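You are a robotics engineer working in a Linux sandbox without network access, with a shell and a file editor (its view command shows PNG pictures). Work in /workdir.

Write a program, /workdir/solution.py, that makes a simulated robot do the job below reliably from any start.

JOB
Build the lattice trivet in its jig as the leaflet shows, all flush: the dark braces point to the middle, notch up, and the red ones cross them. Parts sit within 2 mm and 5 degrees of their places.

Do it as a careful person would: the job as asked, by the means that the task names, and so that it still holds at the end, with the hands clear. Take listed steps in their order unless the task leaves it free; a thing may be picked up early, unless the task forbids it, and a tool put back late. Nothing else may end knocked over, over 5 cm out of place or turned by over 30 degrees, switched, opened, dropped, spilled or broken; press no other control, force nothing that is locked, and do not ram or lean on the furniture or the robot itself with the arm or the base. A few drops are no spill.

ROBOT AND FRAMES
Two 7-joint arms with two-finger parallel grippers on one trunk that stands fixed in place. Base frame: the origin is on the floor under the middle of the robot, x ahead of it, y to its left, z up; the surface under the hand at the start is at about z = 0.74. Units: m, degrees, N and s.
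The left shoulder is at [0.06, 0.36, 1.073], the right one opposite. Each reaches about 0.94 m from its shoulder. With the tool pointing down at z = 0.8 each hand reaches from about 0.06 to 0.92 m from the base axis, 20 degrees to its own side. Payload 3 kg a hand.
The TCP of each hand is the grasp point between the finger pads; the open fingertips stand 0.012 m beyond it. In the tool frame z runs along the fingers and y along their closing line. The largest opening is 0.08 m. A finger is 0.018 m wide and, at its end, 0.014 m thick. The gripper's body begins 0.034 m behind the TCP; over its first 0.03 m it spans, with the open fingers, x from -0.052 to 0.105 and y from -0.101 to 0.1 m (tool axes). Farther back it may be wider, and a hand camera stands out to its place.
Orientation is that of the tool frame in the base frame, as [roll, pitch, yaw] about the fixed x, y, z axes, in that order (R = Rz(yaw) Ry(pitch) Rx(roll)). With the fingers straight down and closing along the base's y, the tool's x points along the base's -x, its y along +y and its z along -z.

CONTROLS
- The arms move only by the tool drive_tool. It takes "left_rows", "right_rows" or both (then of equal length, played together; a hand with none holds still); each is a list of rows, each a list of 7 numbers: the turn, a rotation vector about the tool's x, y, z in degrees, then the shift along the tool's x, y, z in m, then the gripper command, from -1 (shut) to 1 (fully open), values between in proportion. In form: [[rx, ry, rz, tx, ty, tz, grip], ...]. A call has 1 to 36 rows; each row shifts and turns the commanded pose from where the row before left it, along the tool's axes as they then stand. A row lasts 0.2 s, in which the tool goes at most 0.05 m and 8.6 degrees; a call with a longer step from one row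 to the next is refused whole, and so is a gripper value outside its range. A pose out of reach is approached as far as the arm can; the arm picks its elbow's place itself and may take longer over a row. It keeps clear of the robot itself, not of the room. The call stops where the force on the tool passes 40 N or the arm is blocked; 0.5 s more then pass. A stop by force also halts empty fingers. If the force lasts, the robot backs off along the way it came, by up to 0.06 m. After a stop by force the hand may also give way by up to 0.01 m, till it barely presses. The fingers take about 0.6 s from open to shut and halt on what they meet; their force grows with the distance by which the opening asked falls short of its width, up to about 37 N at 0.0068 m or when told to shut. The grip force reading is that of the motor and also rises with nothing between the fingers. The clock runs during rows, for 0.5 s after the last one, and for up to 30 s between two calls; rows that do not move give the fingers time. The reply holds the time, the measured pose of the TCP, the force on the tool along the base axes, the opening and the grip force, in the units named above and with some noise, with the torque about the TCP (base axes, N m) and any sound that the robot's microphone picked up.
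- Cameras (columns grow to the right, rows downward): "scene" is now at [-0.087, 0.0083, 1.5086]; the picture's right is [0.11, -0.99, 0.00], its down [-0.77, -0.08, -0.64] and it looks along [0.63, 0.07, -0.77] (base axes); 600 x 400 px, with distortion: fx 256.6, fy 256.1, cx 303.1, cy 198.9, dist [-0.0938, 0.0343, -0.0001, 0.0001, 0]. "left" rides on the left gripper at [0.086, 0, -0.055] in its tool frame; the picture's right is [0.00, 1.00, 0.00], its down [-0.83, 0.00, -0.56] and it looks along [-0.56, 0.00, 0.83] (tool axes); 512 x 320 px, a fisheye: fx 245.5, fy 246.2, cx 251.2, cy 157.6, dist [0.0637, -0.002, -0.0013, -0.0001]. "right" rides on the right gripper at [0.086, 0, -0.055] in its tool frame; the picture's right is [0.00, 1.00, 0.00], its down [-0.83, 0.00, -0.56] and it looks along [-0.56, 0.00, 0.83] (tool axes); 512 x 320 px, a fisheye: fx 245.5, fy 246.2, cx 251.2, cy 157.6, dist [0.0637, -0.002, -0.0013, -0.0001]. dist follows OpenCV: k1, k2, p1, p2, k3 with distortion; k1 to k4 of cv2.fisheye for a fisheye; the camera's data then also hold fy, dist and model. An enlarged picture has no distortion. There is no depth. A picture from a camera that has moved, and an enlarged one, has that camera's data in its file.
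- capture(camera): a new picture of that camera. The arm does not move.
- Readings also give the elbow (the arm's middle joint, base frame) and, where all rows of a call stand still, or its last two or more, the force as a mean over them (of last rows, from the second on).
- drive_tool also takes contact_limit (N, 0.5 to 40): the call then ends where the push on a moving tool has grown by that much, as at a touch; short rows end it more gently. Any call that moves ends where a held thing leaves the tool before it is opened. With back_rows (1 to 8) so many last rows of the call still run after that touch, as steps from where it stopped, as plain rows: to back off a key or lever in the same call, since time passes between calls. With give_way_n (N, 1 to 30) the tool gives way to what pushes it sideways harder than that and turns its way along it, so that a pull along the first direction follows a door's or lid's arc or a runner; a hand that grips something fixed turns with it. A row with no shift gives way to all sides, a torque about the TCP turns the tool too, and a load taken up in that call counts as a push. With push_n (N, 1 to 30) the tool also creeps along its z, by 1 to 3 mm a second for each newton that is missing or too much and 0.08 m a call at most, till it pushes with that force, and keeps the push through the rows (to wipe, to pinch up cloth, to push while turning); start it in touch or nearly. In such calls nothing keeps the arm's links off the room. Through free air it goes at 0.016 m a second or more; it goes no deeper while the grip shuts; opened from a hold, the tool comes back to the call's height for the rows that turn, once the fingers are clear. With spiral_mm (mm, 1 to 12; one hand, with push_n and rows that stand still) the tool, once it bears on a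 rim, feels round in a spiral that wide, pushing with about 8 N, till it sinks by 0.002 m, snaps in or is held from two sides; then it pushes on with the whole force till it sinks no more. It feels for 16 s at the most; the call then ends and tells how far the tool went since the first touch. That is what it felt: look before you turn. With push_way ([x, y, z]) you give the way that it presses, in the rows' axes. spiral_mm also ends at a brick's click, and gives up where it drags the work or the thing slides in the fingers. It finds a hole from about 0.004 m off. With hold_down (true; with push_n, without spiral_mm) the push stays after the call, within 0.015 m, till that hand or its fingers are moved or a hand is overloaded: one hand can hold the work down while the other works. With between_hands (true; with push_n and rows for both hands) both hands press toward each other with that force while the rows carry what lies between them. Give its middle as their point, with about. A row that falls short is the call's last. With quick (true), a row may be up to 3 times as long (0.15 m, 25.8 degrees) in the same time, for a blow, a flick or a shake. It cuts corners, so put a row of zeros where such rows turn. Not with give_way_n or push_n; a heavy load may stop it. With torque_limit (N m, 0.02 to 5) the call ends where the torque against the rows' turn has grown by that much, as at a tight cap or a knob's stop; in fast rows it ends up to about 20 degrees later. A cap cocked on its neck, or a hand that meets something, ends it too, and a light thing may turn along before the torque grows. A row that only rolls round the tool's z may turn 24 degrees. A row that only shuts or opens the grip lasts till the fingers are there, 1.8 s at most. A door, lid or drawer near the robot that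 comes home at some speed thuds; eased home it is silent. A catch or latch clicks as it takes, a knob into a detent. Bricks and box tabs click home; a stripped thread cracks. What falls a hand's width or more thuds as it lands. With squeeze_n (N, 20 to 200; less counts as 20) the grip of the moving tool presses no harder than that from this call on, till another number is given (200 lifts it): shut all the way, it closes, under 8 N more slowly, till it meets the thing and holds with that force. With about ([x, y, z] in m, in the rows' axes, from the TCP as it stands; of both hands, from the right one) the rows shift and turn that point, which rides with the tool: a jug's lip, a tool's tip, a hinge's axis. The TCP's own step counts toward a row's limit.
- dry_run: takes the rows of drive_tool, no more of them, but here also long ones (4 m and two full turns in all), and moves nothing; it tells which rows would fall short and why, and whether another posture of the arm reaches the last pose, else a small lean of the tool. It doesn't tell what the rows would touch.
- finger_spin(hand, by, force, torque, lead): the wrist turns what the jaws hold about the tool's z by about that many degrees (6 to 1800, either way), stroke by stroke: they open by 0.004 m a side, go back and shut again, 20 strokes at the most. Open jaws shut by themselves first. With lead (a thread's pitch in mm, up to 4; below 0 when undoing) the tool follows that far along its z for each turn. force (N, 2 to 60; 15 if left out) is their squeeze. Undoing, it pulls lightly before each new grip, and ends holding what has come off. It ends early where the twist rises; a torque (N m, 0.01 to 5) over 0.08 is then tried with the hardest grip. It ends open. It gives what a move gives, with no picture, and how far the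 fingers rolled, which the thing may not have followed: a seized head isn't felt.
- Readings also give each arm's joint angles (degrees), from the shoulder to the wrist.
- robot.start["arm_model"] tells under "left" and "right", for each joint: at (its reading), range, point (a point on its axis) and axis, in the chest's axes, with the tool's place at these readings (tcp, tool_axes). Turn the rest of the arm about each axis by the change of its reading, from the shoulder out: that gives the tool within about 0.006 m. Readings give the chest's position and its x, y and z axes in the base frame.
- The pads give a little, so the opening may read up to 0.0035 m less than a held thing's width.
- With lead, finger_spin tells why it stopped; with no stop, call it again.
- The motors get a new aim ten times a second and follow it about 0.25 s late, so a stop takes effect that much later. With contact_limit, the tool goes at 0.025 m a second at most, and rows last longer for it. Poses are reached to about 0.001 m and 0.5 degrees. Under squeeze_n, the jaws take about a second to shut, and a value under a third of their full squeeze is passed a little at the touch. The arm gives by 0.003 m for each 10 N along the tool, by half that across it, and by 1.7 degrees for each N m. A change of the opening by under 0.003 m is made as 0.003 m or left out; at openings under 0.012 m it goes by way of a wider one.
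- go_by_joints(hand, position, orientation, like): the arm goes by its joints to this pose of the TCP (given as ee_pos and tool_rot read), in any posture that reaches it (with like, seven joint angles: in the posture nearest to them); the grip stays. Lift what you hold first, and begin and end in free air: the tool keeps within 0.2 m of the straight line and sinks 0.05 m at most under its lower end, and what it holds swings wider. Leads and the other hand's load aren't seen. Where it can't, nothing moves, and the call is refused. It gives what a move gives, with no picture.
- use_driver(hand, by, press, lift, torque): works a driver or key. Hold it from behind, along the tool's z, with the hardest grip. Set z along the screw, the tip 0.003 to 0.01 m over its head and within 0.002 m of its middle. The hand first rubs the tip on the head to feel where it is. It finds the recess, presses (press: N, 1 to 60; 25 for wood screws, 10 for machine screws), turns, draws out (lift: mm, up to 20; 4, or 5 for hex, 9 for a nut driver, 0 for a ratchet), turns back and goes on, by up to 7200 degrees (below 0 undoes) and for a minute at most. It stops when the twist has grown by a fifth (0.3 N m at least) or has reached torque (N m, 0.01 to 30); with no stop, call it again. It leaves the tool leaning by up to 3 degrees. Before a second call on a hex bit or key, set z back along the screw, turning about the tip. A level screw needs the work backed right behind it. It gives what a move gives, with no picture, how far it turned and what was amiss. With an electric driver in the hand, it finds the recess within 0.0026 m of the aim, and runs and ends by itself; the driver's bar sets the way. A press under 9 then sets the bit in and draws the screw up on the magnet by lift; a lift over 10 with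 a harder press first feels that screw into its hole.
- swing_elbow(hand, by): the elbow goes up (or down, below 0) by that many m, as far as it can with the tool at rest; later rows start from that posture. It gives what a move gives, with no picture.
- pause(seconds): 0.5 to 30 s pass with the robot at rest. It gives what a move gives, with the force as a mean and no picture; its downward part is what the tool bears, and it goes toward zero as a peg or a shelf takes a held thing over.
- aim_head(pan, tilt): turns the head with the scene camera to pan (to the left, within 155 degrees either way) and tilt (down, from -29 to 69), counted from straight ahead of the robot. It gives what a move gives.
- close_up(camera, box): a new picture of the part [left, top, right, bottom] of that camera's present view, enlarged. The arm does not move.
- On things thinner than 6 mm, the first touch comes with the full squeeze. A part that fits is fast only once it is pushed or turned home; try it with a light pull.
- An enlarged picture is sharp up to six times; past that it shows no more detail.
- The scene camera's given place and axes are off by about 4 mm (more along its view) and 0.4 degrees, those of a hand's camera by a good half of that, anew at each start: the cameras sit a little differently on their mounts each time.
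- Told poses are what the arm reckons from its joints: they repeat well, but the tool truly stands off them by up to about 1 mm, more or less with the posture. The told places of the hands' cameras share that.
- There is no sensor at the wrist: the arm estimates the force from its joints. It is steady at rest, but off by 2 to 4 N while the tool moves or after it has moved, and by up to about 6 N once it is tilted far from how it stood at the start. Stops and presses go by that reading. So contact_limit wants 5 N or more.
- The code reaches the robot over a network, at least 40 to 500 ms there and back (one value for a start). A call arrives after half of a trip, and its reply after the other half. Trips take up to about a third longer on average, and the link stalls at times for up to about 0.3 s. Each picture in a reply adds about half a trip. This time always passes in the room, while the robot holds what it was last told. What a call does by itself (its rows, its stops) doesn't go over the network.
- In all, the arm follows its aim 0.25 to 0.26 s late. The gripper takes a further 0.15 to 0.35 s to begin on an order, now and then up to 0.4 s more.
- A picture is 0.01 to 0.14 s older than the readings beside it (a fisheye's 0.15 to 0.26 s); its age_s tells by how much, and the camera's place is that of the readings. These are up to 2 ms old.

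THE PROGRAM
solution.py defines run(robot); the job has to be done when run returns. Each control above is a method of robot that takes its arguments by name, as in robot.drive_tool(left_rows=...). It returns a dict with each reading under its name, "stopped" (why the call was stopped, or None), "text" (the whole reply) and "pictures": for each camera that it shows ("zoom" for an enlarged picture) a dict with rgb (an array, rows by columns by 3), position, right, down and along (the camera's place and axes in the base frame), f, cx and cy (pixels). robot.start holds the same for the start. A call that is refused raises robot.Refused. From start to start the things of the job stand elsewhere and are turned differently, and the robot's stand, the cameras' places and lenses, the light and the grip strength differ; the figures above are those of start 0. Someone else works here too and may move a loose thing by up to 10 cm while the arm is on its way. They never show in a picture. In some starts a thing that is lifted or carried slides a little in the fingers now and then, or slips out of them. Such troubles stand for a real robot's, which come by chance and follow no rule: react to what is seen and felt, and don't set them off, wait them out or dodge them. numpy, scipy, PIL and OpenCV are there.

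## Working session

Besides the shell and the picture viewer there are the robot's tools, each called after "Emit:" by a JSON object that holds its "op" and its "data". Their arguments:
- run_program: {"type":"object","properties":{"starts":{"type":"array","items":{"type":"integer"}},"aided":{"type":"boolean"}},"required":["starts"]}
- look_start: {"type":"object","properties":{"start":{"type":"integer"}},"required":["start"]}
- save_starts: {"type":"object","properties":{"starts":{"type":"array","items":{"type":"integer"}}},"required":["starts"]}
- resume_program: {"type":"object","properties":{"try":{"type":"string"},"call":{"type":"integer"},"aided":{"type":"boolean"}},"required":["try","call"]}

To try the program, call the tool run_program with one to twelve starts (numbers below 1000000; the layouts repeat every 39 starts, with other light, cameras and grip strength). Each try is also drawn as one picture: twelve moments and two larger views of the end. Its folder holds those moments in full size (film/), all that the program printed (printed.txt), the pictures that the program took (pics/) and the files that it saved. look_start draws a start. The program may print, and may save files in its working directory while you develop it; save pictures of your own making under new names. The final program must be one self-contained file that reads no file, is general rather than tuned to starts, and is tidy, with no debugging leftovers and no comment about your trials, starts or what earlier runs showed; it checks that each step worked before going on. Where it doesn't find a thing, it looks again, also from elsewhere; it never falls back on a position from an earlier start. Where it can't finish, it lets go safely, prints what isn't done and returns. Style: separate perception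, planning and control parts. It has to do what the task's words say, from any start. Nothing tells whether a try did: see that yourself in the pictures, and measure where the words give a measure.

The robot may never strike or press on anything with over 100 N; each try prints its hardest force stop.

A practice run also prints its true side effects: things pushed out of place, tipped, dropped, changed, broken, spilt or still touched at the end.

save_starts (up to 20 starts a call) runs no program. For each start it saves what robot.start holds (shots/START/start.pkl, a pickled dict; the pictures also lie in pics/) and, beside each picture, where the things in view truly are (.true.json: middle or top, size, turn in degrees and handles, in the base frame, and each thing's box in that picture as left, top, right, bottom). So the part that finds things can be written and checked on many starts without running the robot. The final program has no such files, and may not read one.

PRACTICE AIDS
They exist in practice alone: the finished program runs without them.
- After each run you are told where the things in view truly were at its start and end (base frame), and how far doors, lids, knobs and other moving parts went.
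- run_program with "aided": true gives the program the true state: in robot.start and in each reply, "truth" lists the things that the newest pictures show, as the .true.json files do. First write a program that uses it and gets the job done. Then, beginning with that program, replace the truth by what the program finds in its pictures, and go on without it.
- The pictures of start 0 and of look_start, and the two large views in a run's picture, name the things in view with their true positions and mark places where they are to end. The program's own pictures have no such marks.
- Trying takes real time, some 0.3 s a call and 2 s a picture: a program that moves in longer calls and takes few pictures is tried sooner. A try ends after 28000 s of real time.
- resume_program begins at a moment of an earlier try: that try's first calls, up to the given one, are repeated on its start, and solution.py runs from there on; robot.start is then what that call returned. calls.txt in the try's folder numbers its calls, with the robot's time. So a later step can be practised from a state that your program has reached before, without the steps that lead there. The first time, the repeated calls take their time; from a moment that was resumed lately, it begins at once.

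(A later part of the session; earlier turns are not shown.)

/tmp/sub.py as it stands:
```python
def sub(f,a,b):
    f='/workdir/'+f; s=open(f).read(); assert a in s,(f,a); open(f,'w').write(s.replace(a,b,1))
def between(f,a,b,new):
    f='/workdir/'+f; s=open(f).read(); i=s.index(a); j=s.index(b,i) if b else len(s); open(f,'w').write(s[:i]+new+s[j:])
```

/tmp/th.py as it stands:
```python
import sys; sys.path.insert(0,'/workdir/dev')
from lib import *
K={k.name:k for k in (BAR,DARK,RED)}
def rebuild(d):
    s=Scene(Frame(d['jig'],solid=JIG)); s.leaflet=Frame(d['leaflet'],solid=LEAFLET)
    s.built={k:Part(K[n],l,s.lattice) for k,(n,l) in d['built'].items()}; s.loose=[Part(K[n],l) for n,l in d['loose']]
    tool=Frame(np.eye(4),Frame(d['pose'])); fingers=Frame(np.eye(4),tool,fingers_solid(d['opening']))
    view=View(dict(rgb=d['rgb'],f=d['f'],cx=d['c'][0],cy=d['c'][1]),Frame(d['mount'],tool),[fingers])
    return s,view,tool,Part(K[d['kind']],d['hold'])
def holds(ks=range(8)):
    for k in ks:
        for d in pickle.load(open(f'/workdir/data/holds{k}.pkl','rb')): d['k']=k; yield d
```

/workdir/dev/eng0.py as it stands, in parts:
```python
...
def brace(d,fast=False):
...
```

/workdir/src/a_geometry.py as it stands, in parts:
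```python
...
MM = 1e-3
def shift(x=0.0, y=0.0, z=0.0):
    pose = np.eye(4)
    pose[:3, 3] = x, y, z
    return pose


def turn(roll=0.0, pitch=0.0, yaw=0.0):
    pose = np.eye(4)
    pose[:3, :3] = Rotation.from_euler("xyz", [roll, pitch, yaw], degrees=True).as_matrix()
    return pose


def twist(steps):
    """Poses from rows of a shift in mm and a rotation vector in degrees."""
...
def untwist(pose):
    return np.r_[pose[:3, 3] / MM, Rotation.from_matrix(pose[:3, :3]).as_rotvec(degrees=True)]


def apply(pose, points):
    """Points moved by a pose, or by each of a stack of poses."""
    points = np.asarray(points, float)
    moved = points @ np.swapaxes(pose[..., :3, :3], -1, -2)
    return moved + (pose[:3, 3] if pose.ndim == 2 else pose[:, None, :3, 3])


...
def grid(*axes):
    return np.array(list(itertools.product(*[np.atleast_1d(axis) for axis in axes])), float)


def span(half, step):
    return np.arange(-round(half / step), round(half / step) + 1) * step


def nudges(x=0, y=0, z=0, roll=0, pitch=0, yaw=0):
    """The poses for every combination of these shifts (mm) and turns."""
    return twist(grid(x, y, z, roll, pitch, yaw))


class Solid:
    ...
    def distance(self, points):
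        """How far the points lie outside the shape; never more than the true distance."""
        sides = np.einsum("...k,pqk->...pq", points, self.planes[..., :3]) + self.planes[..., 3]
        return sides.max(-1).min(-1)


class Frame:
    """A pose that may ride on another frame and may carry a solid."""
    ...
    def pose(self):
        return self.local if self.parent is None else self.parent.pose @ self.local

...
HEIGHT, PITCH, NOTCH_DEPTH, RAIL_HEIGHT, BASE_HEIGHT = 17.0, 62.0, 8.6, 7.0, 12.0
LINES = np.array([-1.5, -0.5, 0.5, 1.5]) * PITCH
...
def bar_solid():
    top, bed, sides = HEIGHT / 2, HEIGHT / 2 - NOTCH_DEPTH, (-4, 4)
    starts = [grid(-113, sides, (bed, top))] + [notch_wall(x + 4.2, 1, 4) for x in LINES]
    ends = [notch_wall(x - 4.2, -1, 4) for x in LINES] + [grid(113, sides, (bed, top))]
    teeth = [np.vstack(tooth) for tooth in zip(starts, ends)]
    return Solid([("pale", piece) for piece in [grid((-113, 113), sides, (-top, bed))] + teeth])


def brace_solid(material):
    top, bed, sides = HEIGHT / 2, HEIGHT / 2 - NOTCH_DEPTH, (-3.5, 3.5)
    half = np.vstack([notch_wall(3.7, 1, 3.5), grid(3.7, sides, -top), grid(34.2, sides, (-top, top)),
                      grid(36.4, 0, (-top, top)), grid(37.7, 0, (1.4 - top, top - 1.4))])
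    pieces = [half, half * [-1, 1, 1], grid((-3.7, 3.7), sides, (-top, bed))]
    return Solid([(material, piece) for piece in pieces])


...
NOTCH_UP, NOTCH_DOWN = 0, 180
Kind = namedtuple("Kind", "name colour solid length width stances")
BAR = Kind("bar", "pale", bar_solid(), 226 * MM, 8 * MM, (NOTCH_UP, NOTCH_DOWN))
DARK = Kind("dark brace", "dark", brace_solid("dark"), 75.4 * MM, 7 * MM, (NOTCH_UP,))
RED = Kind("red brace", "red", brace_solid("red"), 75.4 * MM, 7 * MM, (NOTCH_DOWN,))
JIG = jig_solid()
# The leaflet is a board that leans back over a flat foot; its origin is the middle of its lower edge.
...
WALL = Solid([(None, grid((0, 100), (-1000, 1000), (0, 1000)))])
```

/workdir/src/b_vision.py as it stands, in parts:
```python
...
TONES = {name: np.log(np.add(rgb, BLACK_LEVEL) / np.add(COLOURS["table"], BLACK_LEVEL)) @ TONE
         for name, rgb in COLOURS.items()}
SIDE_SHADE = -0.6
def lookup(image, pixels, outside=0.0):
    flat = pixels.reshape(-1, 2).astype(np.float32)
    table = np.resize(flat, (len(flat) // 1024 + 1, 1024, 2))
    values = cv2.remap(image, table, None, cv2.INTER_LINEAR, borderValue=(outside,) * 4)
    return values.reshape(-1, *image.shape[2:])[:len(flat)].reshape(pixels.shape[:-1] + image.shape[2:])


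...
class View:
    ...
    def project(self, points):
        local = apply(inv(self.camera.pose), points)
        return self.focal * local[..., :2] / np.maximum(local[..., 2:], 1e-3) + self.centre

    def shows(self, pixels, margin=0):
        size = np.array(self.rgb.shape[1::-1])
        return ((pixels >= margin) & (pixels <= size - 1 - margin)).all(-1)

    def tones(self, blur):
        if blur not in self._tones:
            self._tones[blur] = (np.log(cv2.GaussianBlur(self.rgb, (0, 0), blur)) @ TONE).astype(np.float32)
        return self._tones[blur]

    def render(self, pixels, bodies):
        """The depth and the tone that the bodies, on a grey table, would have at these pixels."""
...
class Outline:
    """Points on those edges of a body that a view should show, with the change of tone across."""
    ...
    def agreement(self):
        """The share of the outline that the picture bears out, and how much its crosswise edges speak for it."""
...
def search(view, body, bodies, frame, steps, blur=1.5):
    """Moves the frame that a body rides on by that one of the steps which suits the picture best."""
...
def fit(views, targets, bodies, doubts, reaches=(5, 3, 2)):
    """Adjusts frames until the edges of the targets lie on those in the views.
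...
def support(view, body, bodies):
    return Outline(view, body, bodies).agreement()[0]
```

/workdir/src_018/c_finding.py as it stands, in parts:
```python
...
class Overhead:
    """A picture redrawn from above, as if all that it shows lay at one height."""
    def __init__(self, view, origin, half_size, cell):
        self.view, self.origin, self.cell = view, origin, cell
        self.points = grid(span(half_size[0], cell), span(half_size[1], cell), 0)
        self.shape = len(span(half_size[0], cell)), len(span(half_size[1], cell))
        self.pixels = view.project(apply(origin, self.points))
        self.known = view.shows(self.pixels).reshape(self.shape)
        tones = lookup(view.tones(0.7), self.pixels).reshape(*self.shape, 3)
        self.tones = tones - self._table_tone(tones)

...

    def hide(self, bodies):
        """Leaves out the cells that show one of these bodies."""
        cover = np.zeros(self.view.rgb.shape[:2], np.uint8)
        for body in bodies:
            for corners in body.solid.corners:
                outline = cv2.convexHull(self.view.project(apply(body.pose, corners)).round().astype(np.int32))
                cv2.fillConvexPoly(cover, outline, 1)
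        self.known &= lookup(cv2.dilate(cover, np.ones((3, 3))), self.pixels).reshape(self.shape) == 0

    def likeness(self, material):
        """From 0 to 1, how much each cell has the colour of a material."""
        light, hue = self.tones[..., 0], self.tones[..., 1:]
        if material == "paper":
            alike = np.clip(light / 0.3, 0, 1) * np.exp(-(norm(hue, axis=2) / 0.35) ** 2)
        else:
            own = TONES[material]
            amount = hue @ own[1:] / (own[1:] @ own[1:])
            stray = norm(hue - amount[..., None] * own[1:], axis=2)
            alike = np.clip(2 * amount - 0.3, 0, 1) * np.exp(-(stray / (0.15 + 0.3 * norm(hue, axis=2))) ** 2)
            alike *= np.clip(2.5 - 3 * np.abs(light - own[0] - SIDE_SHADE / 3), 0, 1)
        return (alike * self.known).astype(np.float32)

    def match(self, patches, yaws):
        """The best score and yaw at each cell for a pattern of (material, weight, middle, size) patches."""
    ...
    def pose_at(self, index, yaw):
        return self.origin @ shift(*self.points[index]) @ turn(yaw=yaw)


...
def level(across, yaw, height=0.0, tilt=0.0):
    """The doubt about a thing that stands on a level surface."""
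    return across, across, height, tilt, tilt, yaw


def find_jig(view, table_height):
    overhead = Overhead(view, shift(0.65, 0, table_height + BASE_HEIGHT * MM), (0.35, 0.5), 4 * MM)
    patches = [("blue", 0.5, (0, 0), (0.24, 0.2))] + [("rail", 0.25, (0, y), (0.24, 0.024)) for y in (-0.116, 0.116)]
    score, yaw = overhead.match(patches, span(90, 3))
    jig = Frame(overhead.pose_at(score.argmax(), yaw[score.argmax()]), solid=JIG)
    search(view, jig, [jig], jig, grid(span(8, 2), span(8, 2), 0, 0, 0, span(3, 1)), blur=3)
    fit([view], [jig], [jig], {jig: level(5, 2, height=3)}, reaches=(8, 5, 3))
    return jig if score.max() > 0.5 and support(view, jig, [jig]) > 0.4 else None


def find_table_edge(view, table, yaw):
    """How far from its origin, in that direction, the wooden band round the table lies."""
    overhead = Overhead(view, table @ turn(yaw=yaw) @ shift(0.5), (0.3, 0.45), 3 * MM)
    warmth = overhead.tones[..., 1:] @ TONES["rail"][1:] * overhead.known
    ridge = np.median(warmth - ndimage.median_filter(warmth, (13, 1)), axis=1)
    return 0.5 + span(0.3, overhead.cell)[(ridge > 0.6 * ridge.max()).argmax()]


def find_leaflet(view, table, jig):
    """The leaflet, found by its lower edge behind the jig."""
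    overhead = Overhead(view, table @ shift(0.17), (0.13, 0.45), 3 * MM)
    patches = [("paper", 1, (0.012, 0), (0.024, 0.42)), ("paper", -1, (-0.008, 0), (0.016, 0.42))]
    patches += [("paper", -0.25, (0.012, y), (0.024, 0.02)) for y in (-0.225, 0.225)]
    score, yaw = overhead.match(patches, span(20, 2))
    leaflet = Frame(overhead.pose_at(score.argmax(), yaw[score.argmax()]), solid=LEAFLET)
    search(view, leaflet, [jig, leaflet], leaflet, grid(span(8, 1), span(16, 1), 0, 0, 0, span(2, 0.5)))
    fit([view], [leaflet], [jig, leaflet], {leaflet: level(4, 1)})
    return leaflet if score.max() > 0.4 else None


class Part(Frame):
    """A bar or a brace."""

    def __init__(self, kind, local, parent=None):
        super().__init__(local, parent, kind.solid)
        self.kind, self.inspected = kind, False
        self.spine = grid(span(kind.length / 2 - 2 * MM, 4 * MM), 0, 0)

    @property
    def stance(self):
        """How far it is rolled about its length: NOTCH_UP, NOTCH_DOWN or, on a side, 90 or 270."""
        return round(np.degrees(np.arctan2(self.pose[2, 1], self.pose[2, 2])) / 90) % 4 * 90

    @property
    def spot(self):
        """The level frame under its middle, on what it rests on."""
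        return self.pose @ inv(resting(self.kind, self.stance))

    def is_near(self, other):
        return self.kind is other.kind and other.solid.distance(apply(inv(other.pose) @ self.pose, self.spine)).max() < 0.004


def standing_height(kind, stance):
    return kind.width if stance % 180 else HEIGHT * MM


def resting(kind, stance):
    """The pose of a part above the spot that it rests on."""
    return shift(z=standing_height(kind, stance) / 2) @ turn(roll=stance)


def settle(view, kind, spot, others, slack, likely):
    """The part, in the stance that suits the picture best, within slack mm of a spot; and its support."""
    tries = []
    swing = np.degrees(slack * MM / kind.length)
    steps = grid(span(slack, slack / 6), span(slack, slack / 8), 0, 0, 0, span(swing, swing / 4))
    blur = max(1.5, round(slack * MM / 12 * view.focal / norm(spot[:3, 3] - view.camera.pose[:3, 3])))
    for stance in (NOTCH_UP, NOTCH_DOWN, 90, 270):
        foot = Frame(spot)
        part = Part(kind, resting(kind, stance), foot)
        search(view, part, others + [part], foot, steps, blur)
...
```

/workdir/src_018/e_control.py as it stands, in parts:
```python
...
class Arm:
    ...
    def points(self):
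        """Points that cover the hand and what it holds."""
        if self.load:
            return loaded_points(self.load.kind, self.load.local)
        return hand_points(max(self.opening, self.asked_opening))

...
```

```bash
cd /workdir && python3 - <<'E'
exec(open('dev/sub.py').read())
sub('src/a_geometry.py','''Kind = namedtuple("Kind", "name colour solid length width stances")
BAR = Kind("bar", "pale", bar_solid(), 226 * MM, 8 * MM, (NOTCH_UP, NOTCH_DOWN))
DARK = Kind("dark brace", "dark", brace_solid("dark"), 75.4 * MM, 7 * MM, (NOTCH_UP,))
RED = Kind("red brace", "red", brace_solid("red"), 75.4 * MM, 7 * MM, (NOTCH_DOWN,))
''','''Kind = namedtuple("Kind", "name count colour solid length width stances")
BAR = Kind("bar", 8, "pale", bar_solid(), 226 * MM, 8 * MM, (NOTCH_UP, NOTCH_DOWN))
DARK = Kind("dark brace", 4, "dark", brace_solid("dark"), 75.4 * MM, 7 * MM, (NOTCH_UP,))
RED = Kind("red brace", 4, "red", brace_solid("red"), 75.4 * MM, 7 * MM, (NOTCH_DOWN,))
KINDS = RED, BAR, DARK
''')
sub('src/b_vision.py','''    def tones(self, blur):''','''    def covers(self, part):
        """The share of a part's length that lies in the picture and is not blocked."""
        pixels = self.project(apply(part.pose, part.spine))
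        return np.mean(self.shows(pixels, 4) & np.isinf(self.render(pixels, [])[0]))

    def tones(self, blur):''')
f='src/c_finding.py'
sub(f,'''        self.known = view.shows(self.pixels).reshape(self.shape)
''','''        self.known = self.shown = view.shows(self.pixels).reshape(self.shape)
''')
between(f,'    def hide(self, bodies):','    def likeness(','''    def hide(self, bodies, material):
        """Leaves out the cells that show one of these bodies, unless something of the material covers it."""
        covers = {}
        for body in bodies:
            for own, corners in zip(body.solid.materials, body.solid.corners):
                outline = cv2.convexHull(self.view.project(apply(body.pose, corners)).round().astype(np.int32))
                cv2.fillConvexPoly(covers.setdefault(own, np.zeros(self.view.rgb.shape[:2], np.uint8)), outline, 1)
        self.known = self.shown.copy()
        for own, cover in covers.items():
            free = lookup(cv2.dilate(cover, np.ones((3, 3))), self.pixels).reshape(self.shape) == 0
            if own not in (None, "paper"):
                free |= self.unlikeness(material) < self.unlikeness(own) - 0.05
            self.known &= free

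    def unlikeness(self, material):
        return norm((self.tones - TONES[material] - (SIDE_SHADE / 3, 0, 0)) * (0.7, 1, 1), axis=2)

''')
sub(f,'search(view, jig, [jig], jig, grid(span(8, 2), span(8, 2), 0, 0, 0, span(3, 1)), blur=3)','search(view, jig, [jig], jig, nudges(span(8, 2), span(8, 2), yaw=span(3, 1)), blur=3)')
sub(f,'grid(span(8, 1), span(16, 1), 0, 0, 0, span(2, 0.5)))','nudges(span(8, 1), span(16, 1), yaw=span(2, 0.5)))')
between(f,'class Part(Frame):',None,'''class Part(Frame):
    """A bar or a brace. It is inspected once a hand camera has seen it from close by."""

    def __init__(self, kind, local, parent=None):
        super().__init__(local, parent, kind.solid)
        self.kind, self.inspected = kind, False
        self.spine = grid(span(kind.length / 2 - 2 * MM, 4 * MM), 0, 0)

    @property
    def stance(self):
        """How far it is rolled about its length: NOTCH_UP, NOTCH_DOWN or, on a side, 90 or 270."""
        return round(np.degrees(np.arctan2(self.pose[2, 1], self.pose[2, 2])) / 90) % 4 * 90

    @property
    def spot(self):
        """The frame under its middle, on what it rests on."""
        return self.pose @ inv(resting(self.kind, self.stance))

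    def gaps(self, other):
        """How far each point of its spine lies outside another body."""
        return other.solid.distance(apply(inv(other.pose) @ self.pose, self.spine))


def standing_height(kind, stance):
    return kind.width if stance % 180 else HEIGHT * MM


def resting(kind, stance):
    """The pose of a part above the spot that it rests on."""
    return shift(z=standing_height(kind, stance) / 2) @ turn(roll=stance)


def around(spot, kind, slack=10):
    """Spots that keep the ends of a part within about slack mm of where they are on this one, which comes first."""
    swing = np.degrees(slack * MM / kind.length)
    spots = spot @ nudges(span(slack, slack / 6), span(slack, slack / 8), yaw=span(swing, swing / 4))
    return np.roll(spots, -(len(spots) // 2), axis=0)


def on_top(spots, kind, bodies):
    """Spots on the table, raised and tilted as a part over each of them would lie on the bodies."""
    middle, heights = 150, np.zeros((300, 300), np.float32)
    pieces = [apply(inv(spots[0]) @ body.pose, corners) / MM for body in bodies for corners in body.solid.corners]
    for corners in sorted(pieces, key=lambda corners: corners[:, 2].max()):
        outline = cv2.convexHull((corners[:, :2] + middle).round().astype(np.int32))
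        cv2.fillConvexPoly(heights, outline, corners[:, 2].max())
    along = span(kind.length / 2 - 3 * MM, 3 * MM)
    under = lookup(heights, apply(inv(spots[0]) @ spots, grid(along, 0, 0))[..., :2] / MM + middle)
    # It comes to rest at the slope that brings its middle lowest.
    slopes = span(0.04, MM) / kind.length
    lowest = (under[:, None] - np.outer(slopes, along / MM).astype(np.float32)).max(2)
    best = (lowest + np.abs(slopes)).argmin(1)
    steps = np.zeros((len(spots), 6))
    steps[:, 2], steps[:, 4] = lowest[np.arange(len(spots)), best], -np.degrees(np.arctan(slopes[best]))
    return spots @ twist(steps)


def streaks(overhead, kind):
    """Spots, the best first, where a streak of a part's colour and length lies."""
    colour, length = kind.colour, kind.length
    patches = [(colour, 1, (0, 0), (length, 0.008))]
    patches += [(colour, -0.2, (0, side * 0.017), (length, 0.006)) for side in (1, -1)]
    patches += [(colour, -0.1, (side * (length / 2 + 0.014), 0), (0.012, 0.008)) for side in (1, -1)]
    score, yaw = overhead.match(patches, np.arange(-90, 90, 0.45 / length))
    while score.max() > 0.25:
        best = score.argmax()
        yield overhead.pose_at(best, yaw[best])
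        near = apply(turn(yaw=-yaw[best]), overhead.points - overhead.points[best])
        score[(np.abs(near[:, 0]) < 0.85 * length) & (np.abs(near[:, 1]) < 0.014)] = 0


ARM_DOUBT, HEAD_DOUBT = (0.7, 0.7, 0.7, 0.15, 0.15, 0.15), (6, 6, 8, 0.4, 0.4, 0.4)
CLEARLY_SEEN, SEEN, GONE = 0.75, 0.55, 0.3


class Scene:
    """What is known of the table and the things on it."""

    def __init__(self, jig):
        self.jig = jig
        self.lattice = Frame(np.eye(4), jig)
        self.leaflet = self.wall = self.middle = self.half_size = None
        self.loose, self.built, self.failed_poses = [], {}, []

    @property
    def table(self):
        return self.jig.pose @ shift(z=-BASE_HEIGHT * MM)

    def parts(self, without=None):
        return [part for part in [*self.built.values(), *self.loose] if part is not without]

    def bodies(self, without=None):
        return [self.jig, self.leaflet] + self.parts(without)

    def missing(self, kind):
        return kind.count - sum(part.kind is kind for part in self.parts())

    def is_stray(self, part):
        """Whether a part lies on or against something, and not flat on the table."""
        corners = grid(part.spine[[0, -1], 0], (-0.02, 0.02), 0)
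        return apply(inv(self.table) @ part.spot, corners)[:, 2].max() > 3 * MM

    def find_table(self, view):
        far, left, near, right = (find_table_edge(view, self.table, yaw) for yaw in (0, 90, 180, 270))
        self.wall = Frame(self.table @ shift(far), solid=WALL)
        self.middle = self.table @ shift((far - near) / 2, (left - right) / 2)
        self.half_size = np.array([far + near, left + right]) / 2 - 0.02

    def is_over_table(self, points, margin=0.0):
        return (np.abs(apply(inv(self.middle), points)[..., :2]) < self.half_size - margin).all((-1, -2))

    def align(self, view, frame, doubt):
        """Corrects a frame that the camera rides on by the jig, as far as that is in view."""
        fit([view], [self.jig], self.bodies(), {frame: doubt}, reaches=(8, 5, 3))

    def settle(self, view, kind, spots, likely, without=None):
        """The part, near one of the spots and in any stance, that suits the picture best; and its support."""
        tries = []
        blur = max(1.5, round(0.8 * MM * view.focal / norm(spots[0][:3, 3] - view.camera.pose[:3, 3])))
        for stance in (NOTCH_UP, NOTCH_DOWN, 90, 270):
            foot = Frame(spots[0])
            part = Part(kind, resting(kind, stance), foot)
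            bodies = self.bodies(without) + [part]
            search(view, part, bodies, foot, inv(spots[0]) @ spots, blur)
            for penalty, doubt in ((0, level(2, 2, height=0.5)), (0.1, (2, 2, 4, 15, 3, 2))):
                fit([view], [part], bodies, {foot: doubt}, reaches=(2 * blur + 2 * bool(penalty), 2 * blur, 2))
                share, detail = Outline(view, part, bodies).agreement()
                tries.append((share + detail / 25 + 0.08 * (stance in likely) - penalty, Part(kind, part.pose), share))
                if not self.is_stray(part):
                    break
        return max(tries, key=lambda attempt: attempt[0])[1:]

    def find_loose_parts(self, view, middle, half_size, inspecting=False):
        """Looks anew for the loose parts that a view shows round a point of the table, the clearest first."""
        rise = shift(z=12 * MM)
        overhead = Overhead(view, middle @ rise, half_size, 2 * MM)
        trusted = [part for part in self.loose if part.inspected and not inspecting]
        self.loose = [part for part in self.loose if view.covers(part) < 0.9]
        for needed, kind in itertools.product((CLEARLY_SEEN, SEEN), KINDS):
            overhead.hide(self.bodies() + view.blockers, kind.colour)
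            for spot in itertools.islice(streaks(overhead, kind), self.missing(kind) and self.missing(kind) + 4):
                spots = on_top(around(spot @ inv(rise), kind), kind, [self.jig] + self.parts())
                part, share = self.settle(view, kind, spots, kind.stances)
                if (share > needed and self.missing(kind) and view.covers(part) > 0.6
                        and self.is_over_table(apply(part.pose, part.spine))
                        and all(np.mean(part.gaps(other) < 0) < 0.3 for other in self.parts())):
                    part.inspected = inspecting
                    same = [old for old in trusted if old.kind is kind and part.gaps(old).max() < 4 * MM]
                    self.loose.append(same[0] if same else part)

    def check_built(self, view):
        """Forgets the built parts that a view shows to be gone, and names those that seem to stand proud."""
        proud = []
        for name, part in list(self.built.items()):
            seat, ends = part.local, apply(part.pose, part.spine[[0, -1]])
            fit([view], [part], self.bodies(), {part: (0.5, 0.3, 2, 0.5, 0.15 / part.kind.length, 0.2)})
            if support(view, part, self.bodies()) < GONE:
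                del self.built[name]
            elif (apply(part.pose, part.spine[[0, -1]]) - ends)[:, 2].max() > 1.5 * MM:
                proud.append(name)
            part.local = seat
        return proud

    def measure_hold(self, view, tool, load):
        """The held part's pose in the tool and its support; the same fit corrects the tool and the lattice."""
        grip = Frame(np.eye(4), tool)
        held = Part(load.kind, load.local, grip)
        bodies = self.bodies() + [held]
        steady, slid = (0.7, 0.3, 0.35, 0.5, 0.35, 0.3), (1, 0.3, 1, 0.5, 1, 0.3)
        # Seen end on, a part shows its tilt poorly; so it is taken to have stayed unless it clearly slid.
        fit([view], [held], bodies, {grip: steady})
        stayed = support(view, held, bodies)
        search(view, held, bodies, grip, nudges(x=span(6, 1), z=span(4, 1), pitch=span(8, 1)))
        fit([view], [held], bodies, {grip: slid})
        if support(view, held, bodies) < stayed + 0.08:
            grip.local = np.eye(4)
        near = [part for part in self.built.values() if view.covers(part) > 0]
        seats = [part.local for part in near]
        self.lattice.local = np.eye(4)
        doubts = {tool: ARM_DOUBT, grip: steady, **{part: level(0.25, 0.1) for part in near}}
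        if len(self.built) >= len(LINES):
            doubts[self.lattice] = level(0.4, 0.15)
        fit([view], [held, self.jig] + near, bodies, doubts, reaches=(8, 5, 3, 2))
        share = support(view, held, bodies)
        for part, seat in zip(near, seats):
            part.local = seat
        return grip.local @ load.local, share

    def clearance(self, poses, points, without=None):
        """How near the points (x, y, z, radius), moved by any of the poses, come to anything; 0.02 m at most."""
        moved = apply(np.reshape(poses, (-1, 4, 4)), points[:, :3]).reshape(-1, 3)
        radii = np.resize(points[:, 3], len(moved))
        least = min(0.02, (moved[:, 2] - radii).min() - self.table[2, 3])
        for body in self.bodies(without) + [self.wall]:
            local = apply(inv(body.pose), moved)
            near = ((local > body.solid.low - 0.025) & (local < body.solid.high + 0.025)).all(1)
            least = (body.solid.distance(local[near]) - radii[near]).min(initial=least)
        return least
''')
E
cat > /tmp/th2.py <<'E'
exec(open('/tmp/th.py').read())
np.set_printoptions(precision=1)
t=time.time(); last=None; n=0
for d in holds([int(a) for a in sys.argv[1:]]):
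    s,view,tool,load=rebuild(d)
    if d['first']: print('\n',d['k'],d['n'],d['place'][0],d['place'][-1],end=' '); first=d['hold']
    else: load.local=last
    last,sup=s.measure_hold(view,tool,load); n+=1
    print(' '.join('%.1f'%v for v in untwist(last@inv(first))[[0,2,4]]),'(%.2f)'%sup,end=' | ')
print((time.time()-t)/n)
E
OMP_NUM_THREADS=1 python3 /tmp/th2.py 0 3 > /tmp/a.log & OMP_NUM_THREADS=1 python3 /tmp/th2.py 4 6 > /tmp/b.log; wait; cat /tmp/a.log /tmp/b.log | cut -c1-260
```

```text
 0 60 l 1 -0.2 -0.4 -0.0 (0.91) | -0.4 -0.4 0.3 (0.73) | 0.5 -0.8 0.2 (0.78) | 
 0 83 l 2 -0.1 -0.4 -0.2 (0.93) | 0.5 -0.9 0.2 (0.81) | 0.8 -1.2 -0.5 (0.75) | 0.0 -0.9 0.2 (0.75) | 0.1 -1.0 0.3 (0.78) | 0.2 -1.0 0.3 (0.74) | 
 0 116 l 3 -0.1 0.1 -0.1 (0.93) | 0.4 -0.2 0.2 (0.81) | 0.7 -0.6 -0.6 (0.79) | -0.1 -0.4 0.2 (0.78) | -0.5 -0.5 0.3 (0.80) | 
 0 147 l 4 -0.4 -0.2 -0.2 (0.93) | 0.2 -0.6 0.2 (0.80) | 0.0 -0.5 0.4 (0.79) | 
 0 174 u 1 -0.4 -0.2 0.1 (0.85) | -0.3 -0.2 0.2 (0.98) | -0.3 -0.2 0.1 (0.98) | 
 0 195 u 2 -0.4 -0.2 0.1 (0.90) | -0.3 -0.2 0.1 (0.99) | -0.3 -0.2 0.2 (0.97) | 
 0 217 u 3 0.2 -0.1 0.0 (0.89) | 0.3 -0.2 0.1 (0.94) | 0.3 -0.1 -0.0 (0.94) | 
 0 243 u 4 -0.3 -0.1 0.0 (0.95) | -0.4 -0.1 -0.1 (0.86) | -0.4 0.0 -0.2 (0.74) | 
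 0 264 d 1 0.1 -0.3 -0.0 (0.95) | 0.1 -0.2 -0.1 (0.97) | 0.3 -0.4 -0.0 (0.97) | 
 0 289 d 2 0.1 1.4 0.3 (0.94) | -0.1 1.6 0.2 (0.91) | -0.0 1.6 0.1 (0.89) | 
 0 315 d 3 -0.1 -0.1 0.1 (0.92) | -0.1 -0.1 -0.0 (0.93) | 0.1 -0.2 0.0 (0.95) | 
 0 341 d 4 0.3 -0.0 -0.1 (0.95) | 0.4 -0.1 -0.1 (0.94) | 0.6 -0.2 -0.2 (0.95) | 
 0 369 r 1 -0.2 -0.4 -0.3 (0.92) | -0.6 -0.2 -0.5 (0.93) | -2.0 1.2 -1.6 (0.89) | 
 0 392 r 2 0.4 5.3 0.4 (0.90) | 0.3 5.4 0.3 (0.92) | 0.5 5.4 0.0 (0.93) | 
 0 415 r 3 -0.1 -0.2 -0.2 (0.85) | -0.2 -0.2 -0.2 (0.92) | -0.2 -0.1 -0.2 (0.94) | 
 0 440 r 4 -0.6 -0.3 -0.1 (0.91) | -0.9 -0.1 -0.2 (0.91) | -1.1 0.0 -0.3 (0.83) | 
 3 44 l 1 -0.2 0.1 -0.2 (0.94) | -0.1 0.0 -0.2 (0.80) | 0.3 -0.3 -0.7 (0.85) | -0.4 -0.4 0.0 (0.75) | 
 3 70 l 2 0.1 0.1 -0.2 (0.94) | 0.6 -0.3 0.2 (0.81) | 0.3 -0.3 1.5 (0.89) | 0.5 -0.6 1.9 (0.83) | 0.6 -0.7 1.7 (0.82) | 
 3 102 l 3 -0.1 -0.2 -0.2 (0.93) | 0.1 -0.4 -0.1 (0.84) | 0.6 -0.8 -1.1 (0.76) | -0.5 -0.7 -0.2 (0.76) | 
 3 129 l 4 0.1 0.3 -0.1 (0.94) | 0.2 0.2 -0.1 (0.79) | 0.2 0.1 0.2 (0.79) | 
 3 156 u 1 -0.2 0.1 -0.1 (0.76) | -0.2 0.2 -0.2 (0.93) | -0.1 0.1 -0.2 (0.92) | 
 3 179 u 2 0.0 0.1 -0.1 (0.85) | -0.0 0.1 -0.3 (0.93) | 0.2 -0.1 -0.2 (0.90) | 
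 3 201 u 3 0.2 0.2 -0.1 (0.94) | -0.0 0.4 -0.2 (0.77) | 0.2 -1.5 2.5 (0.90) | 0.1 -1.6 2.8 (0.88) | 0.1 -1.6 3.0 (0.89) | 0.1 -1.7 3.1 (0.88) | 
 3 252 u 3 -0.1 0.0 -0.3 (0.98) | 
 3 278 u 4 -0.0 0.1 -0.0 (0.82) | -0.1 0.1 -0.0 (0.91) | 0.0 0.2 -0.1 (0.79) | 
 3 299 d 1 0.0 -0.2 -0.0 (0.97) | 0.1 -0.2 0.0 (0.95) | 0.2 -0.3 0.1 (0.97) | 
 3 322 d 2 -0.3 0.0 -0.1 (0.78) | -0.4 0.1 -0.1 (0.77) | -0.1 -0.0 -0.1 (0.91) | 
 3 345 d 3 -0.4 0.7 0.1 (0.95) | -0.5 0.8 0.0 (0.94) | -0.4 0.8 -0.1 (0.95) | 
 3 404 d 4 -0.4 0.2 -0.1 (0.91) | -0.4 0.2 0.0 (0.90) | -1.4 0.6 4.1 (0.74) | -1.2 0.4 4.0 (0.92) | -1.2 0.5 4.1 (0.81) | -1.2 0.4 4.0 (0.79) | 
 3 436 r 1 0.1 -0.3 -0.3 (0.91) | 0.1 -0.4 -0.3 (0.95) | -0.1 -0.2 -0.4 (0.88) | 
 3 461 r 2 -0.1 -0.2 -0.2 (0.99) | 
 3 486 r 2 0.1 0.9 0.2 (0.97) | 
 3 509 r 2 0.1 -0.1 -0.2 (0.90) | 0.3 -0.2 -0.1 (0.92) | 0.1 -0.2 -0.1 (0.87) | 
 3 535 r 3 0.0 -0.1 -0.3 (0.84) | -0.0 -0.1 -0.3 (0.95) | -0.2 0.1 -0.4 (0.93) | 
 3 558 r 4 0.2 -0.1 -0.2 (0.80) | 0.2 -0.1 -0.3 (0.83) | 0.1 -0.1 -0.2 (0.91) | 0.2 -0.1 -0.2 (0.93) | 
 3 608 r 4 -0.6 -0.7 -0.3 (0.92) | -1.0 -0.5 -0.4 (0.88) | -1.2 -0.2 -0.6 (0.87) | 0.8319523940652104

 4 39 l 1 -0.6 0.3 3.1 (0.90) | -0.2 0.0 3.2 (0.83) | 0.2 -0.4 2.3 (0.83) | -0.5 -0.4 3.3 (0.80) | 
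 4 68 l 2 -0.4 -0.1 -0.2 (0.94) | 0.2 -0.6 0.1 (0.82) | 0.3 -0.7 0.3 (0.80) | 0.4 -0.9 0.3 (0.75) | 0.7 -1.1 0.2 (0.74) | 1.0 -1.3 0.0 (0.74) | 
 4 96 l 3 -0.3 0.0 -0.2 (0.93) | 0.1 -0.3 0.1 (0.80) | 0.6 -0.9 -0.6 (0.79) | 0.4 -0.8 0.1 (0.74) | 0.8 -1.0 -0.0 (0.80) | 1.0 -1.0 -0.0 (0.75) | 
 4 132 l 4 -0.0 0.3 -0.2 (0.93) | 0.6 -0.2 0.1 (0.81) | 0.3 -0.2 0.4 (0.74) | 0.8 -0.5 0.4 (0.75) | 0.8 -0.5 0.5 (0.82) | 0.7 -0.4 0.3 (0.89) | 0.4 -0.2 0.0 (0.89) | 1.0 -0.6 0.4 (0.78) | 1.2 -0.8 0.0 (0.82) | 1.4 -0.9 -0.4 (0.79) | 1.3 -0.7 -0.5 (0.82) | 0.3 
 4 182 u 1 0.0 -0.0 0.0 (0.96) | -0.0 -0.0 -0.1 (0.98) | -0.1 0.1 -0.3 (0.98) | 
 4 201 u 2 0.1 0.2 -0.2 (0.94) | 0.2 0.3 -0.2 (0.97) | 0.2 0.3 -0.2 (0.99) | 
 4 226 u 3 0.2 0.1 -0.4 (0.85) | 0.1 0.1 -0.6 (0.97) | 0.2 0.1 -0.6 (0.92) | 
 4 246 u 4 0.2 -0.0 0.5 (0.86) | -0.2 0.2 0.2 (0.86) | -0.3 0.4 -0.1 (0.85) | 
 4 271 d 1 -0.3 -0.0 -0.2 (0.86) | -0.4 0.1 -0.4 (0.92) | -0.2 0.0 -0.5 (0.92) | 
 4 307 d 2 -0.5 -0.3 -0.1 (0.87) | -0.5 -0.3 -0.1 (0.79) | -0.3 -0.3 0.1 (0.93) | -0.5 -0.2 0.2 (0.82) | -0.4 -0.3 0.2 (0.93) | -0.3 -0.3 0.3 (0.97) | 
 4 338 d 3 -0.5 -0.5 -0.1 (0.93) | -0.4 -0.5 -0.2 (0.94) | -0.2 -0.6 -0.0 (0.96) | 
 4 366 d 4 -0.7 -0.3 -0.2 (0.82) | -0.6 -0.3 -0.3 (0.90) | -0.6 -0.3 -0.1 (0.90) | 
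 4 389 r 1 0.5 1.5 0.5 (0.83) | -0.2 2.0 0.4 (0.82) | 0.1 2.2 0.1 (0.79) | 
 4 413 r 2 -0.2 -0.0 -0.2 (0.87) | -0.3 -0.0 -0.3 (0.94) | -0.4 0.1 -0.4 (0.93) | 
 4 435 r 3 -0.0 0.0 -0.2 (0.88) | -0.1 0.1 -0.3 (0.94) | -0.1 0.1 -0.3 (0.94) | 
 4 460 r 4 -0.3 -0.0 -0.1 (0.93) | -0.6 0.3 -0.3 (0.90) | -0.9 0.5 -0.5 (0.86) | 
 6 42 l 1 -0.7 0.3 1.7 (0.91) | -0.1 -0.3 2.4 (0.88) | -0.1 -0.4 2.4 (0.77) | 
 6 67 l 2 -0.5 -0.4 -0.1 (0.92) | -0.0 -0.9 0.3 (0.88) | 0.5 -1.5 -0.5 (0.77) | 0.2 -1.9 -0.9 (0.76) | -1.2 -1.8 0.2 (0.76) | 
 6 95 l 3 -0.3 -0.4 -0.1 (0.93) | -0.2 -0.5 -0.0 (0.79) | 0.1 -0.9 0.3 (0.77) | 
 6 121 l 4 -0.0 -0.4 -0.1 (0.93) | 0.6 -0.9 0.3 (0.89) | 0.5 -1.0 0.7 (0.85) | 
 6 146 u 1 -0.2 0.1 -0.1 (0.96) | -0.3 0.1 -0.1 (0.98) | -0.4 -0.0 0.1 (0.97) | 
 6 166 u 2 0.1 0.0 0.0 (0.73) | 0.0 0.0 -0.1 (0.97) | -0.1 0.1 -0.2 (0.98) | 
 6 190 u 3 -0.4 0.2 -0.2 (0.92) | -0.2 0.2 -0.1 (0.88) | -0.3 0.0 0.0 (0.90) | 
 6 230 u 4 -0.2 0.1 -0.1 (0.91) | -0.3 0.2 -0.2 (0.83) | -0.3 0.1 -0.1 (0.96) | -0.6 -1.4 4.8 (0.91) | -0.9 -1.3 4.8 (0.91) | -1.0 -1.3 4.9 (0.93) | 0.7788768510023752
```

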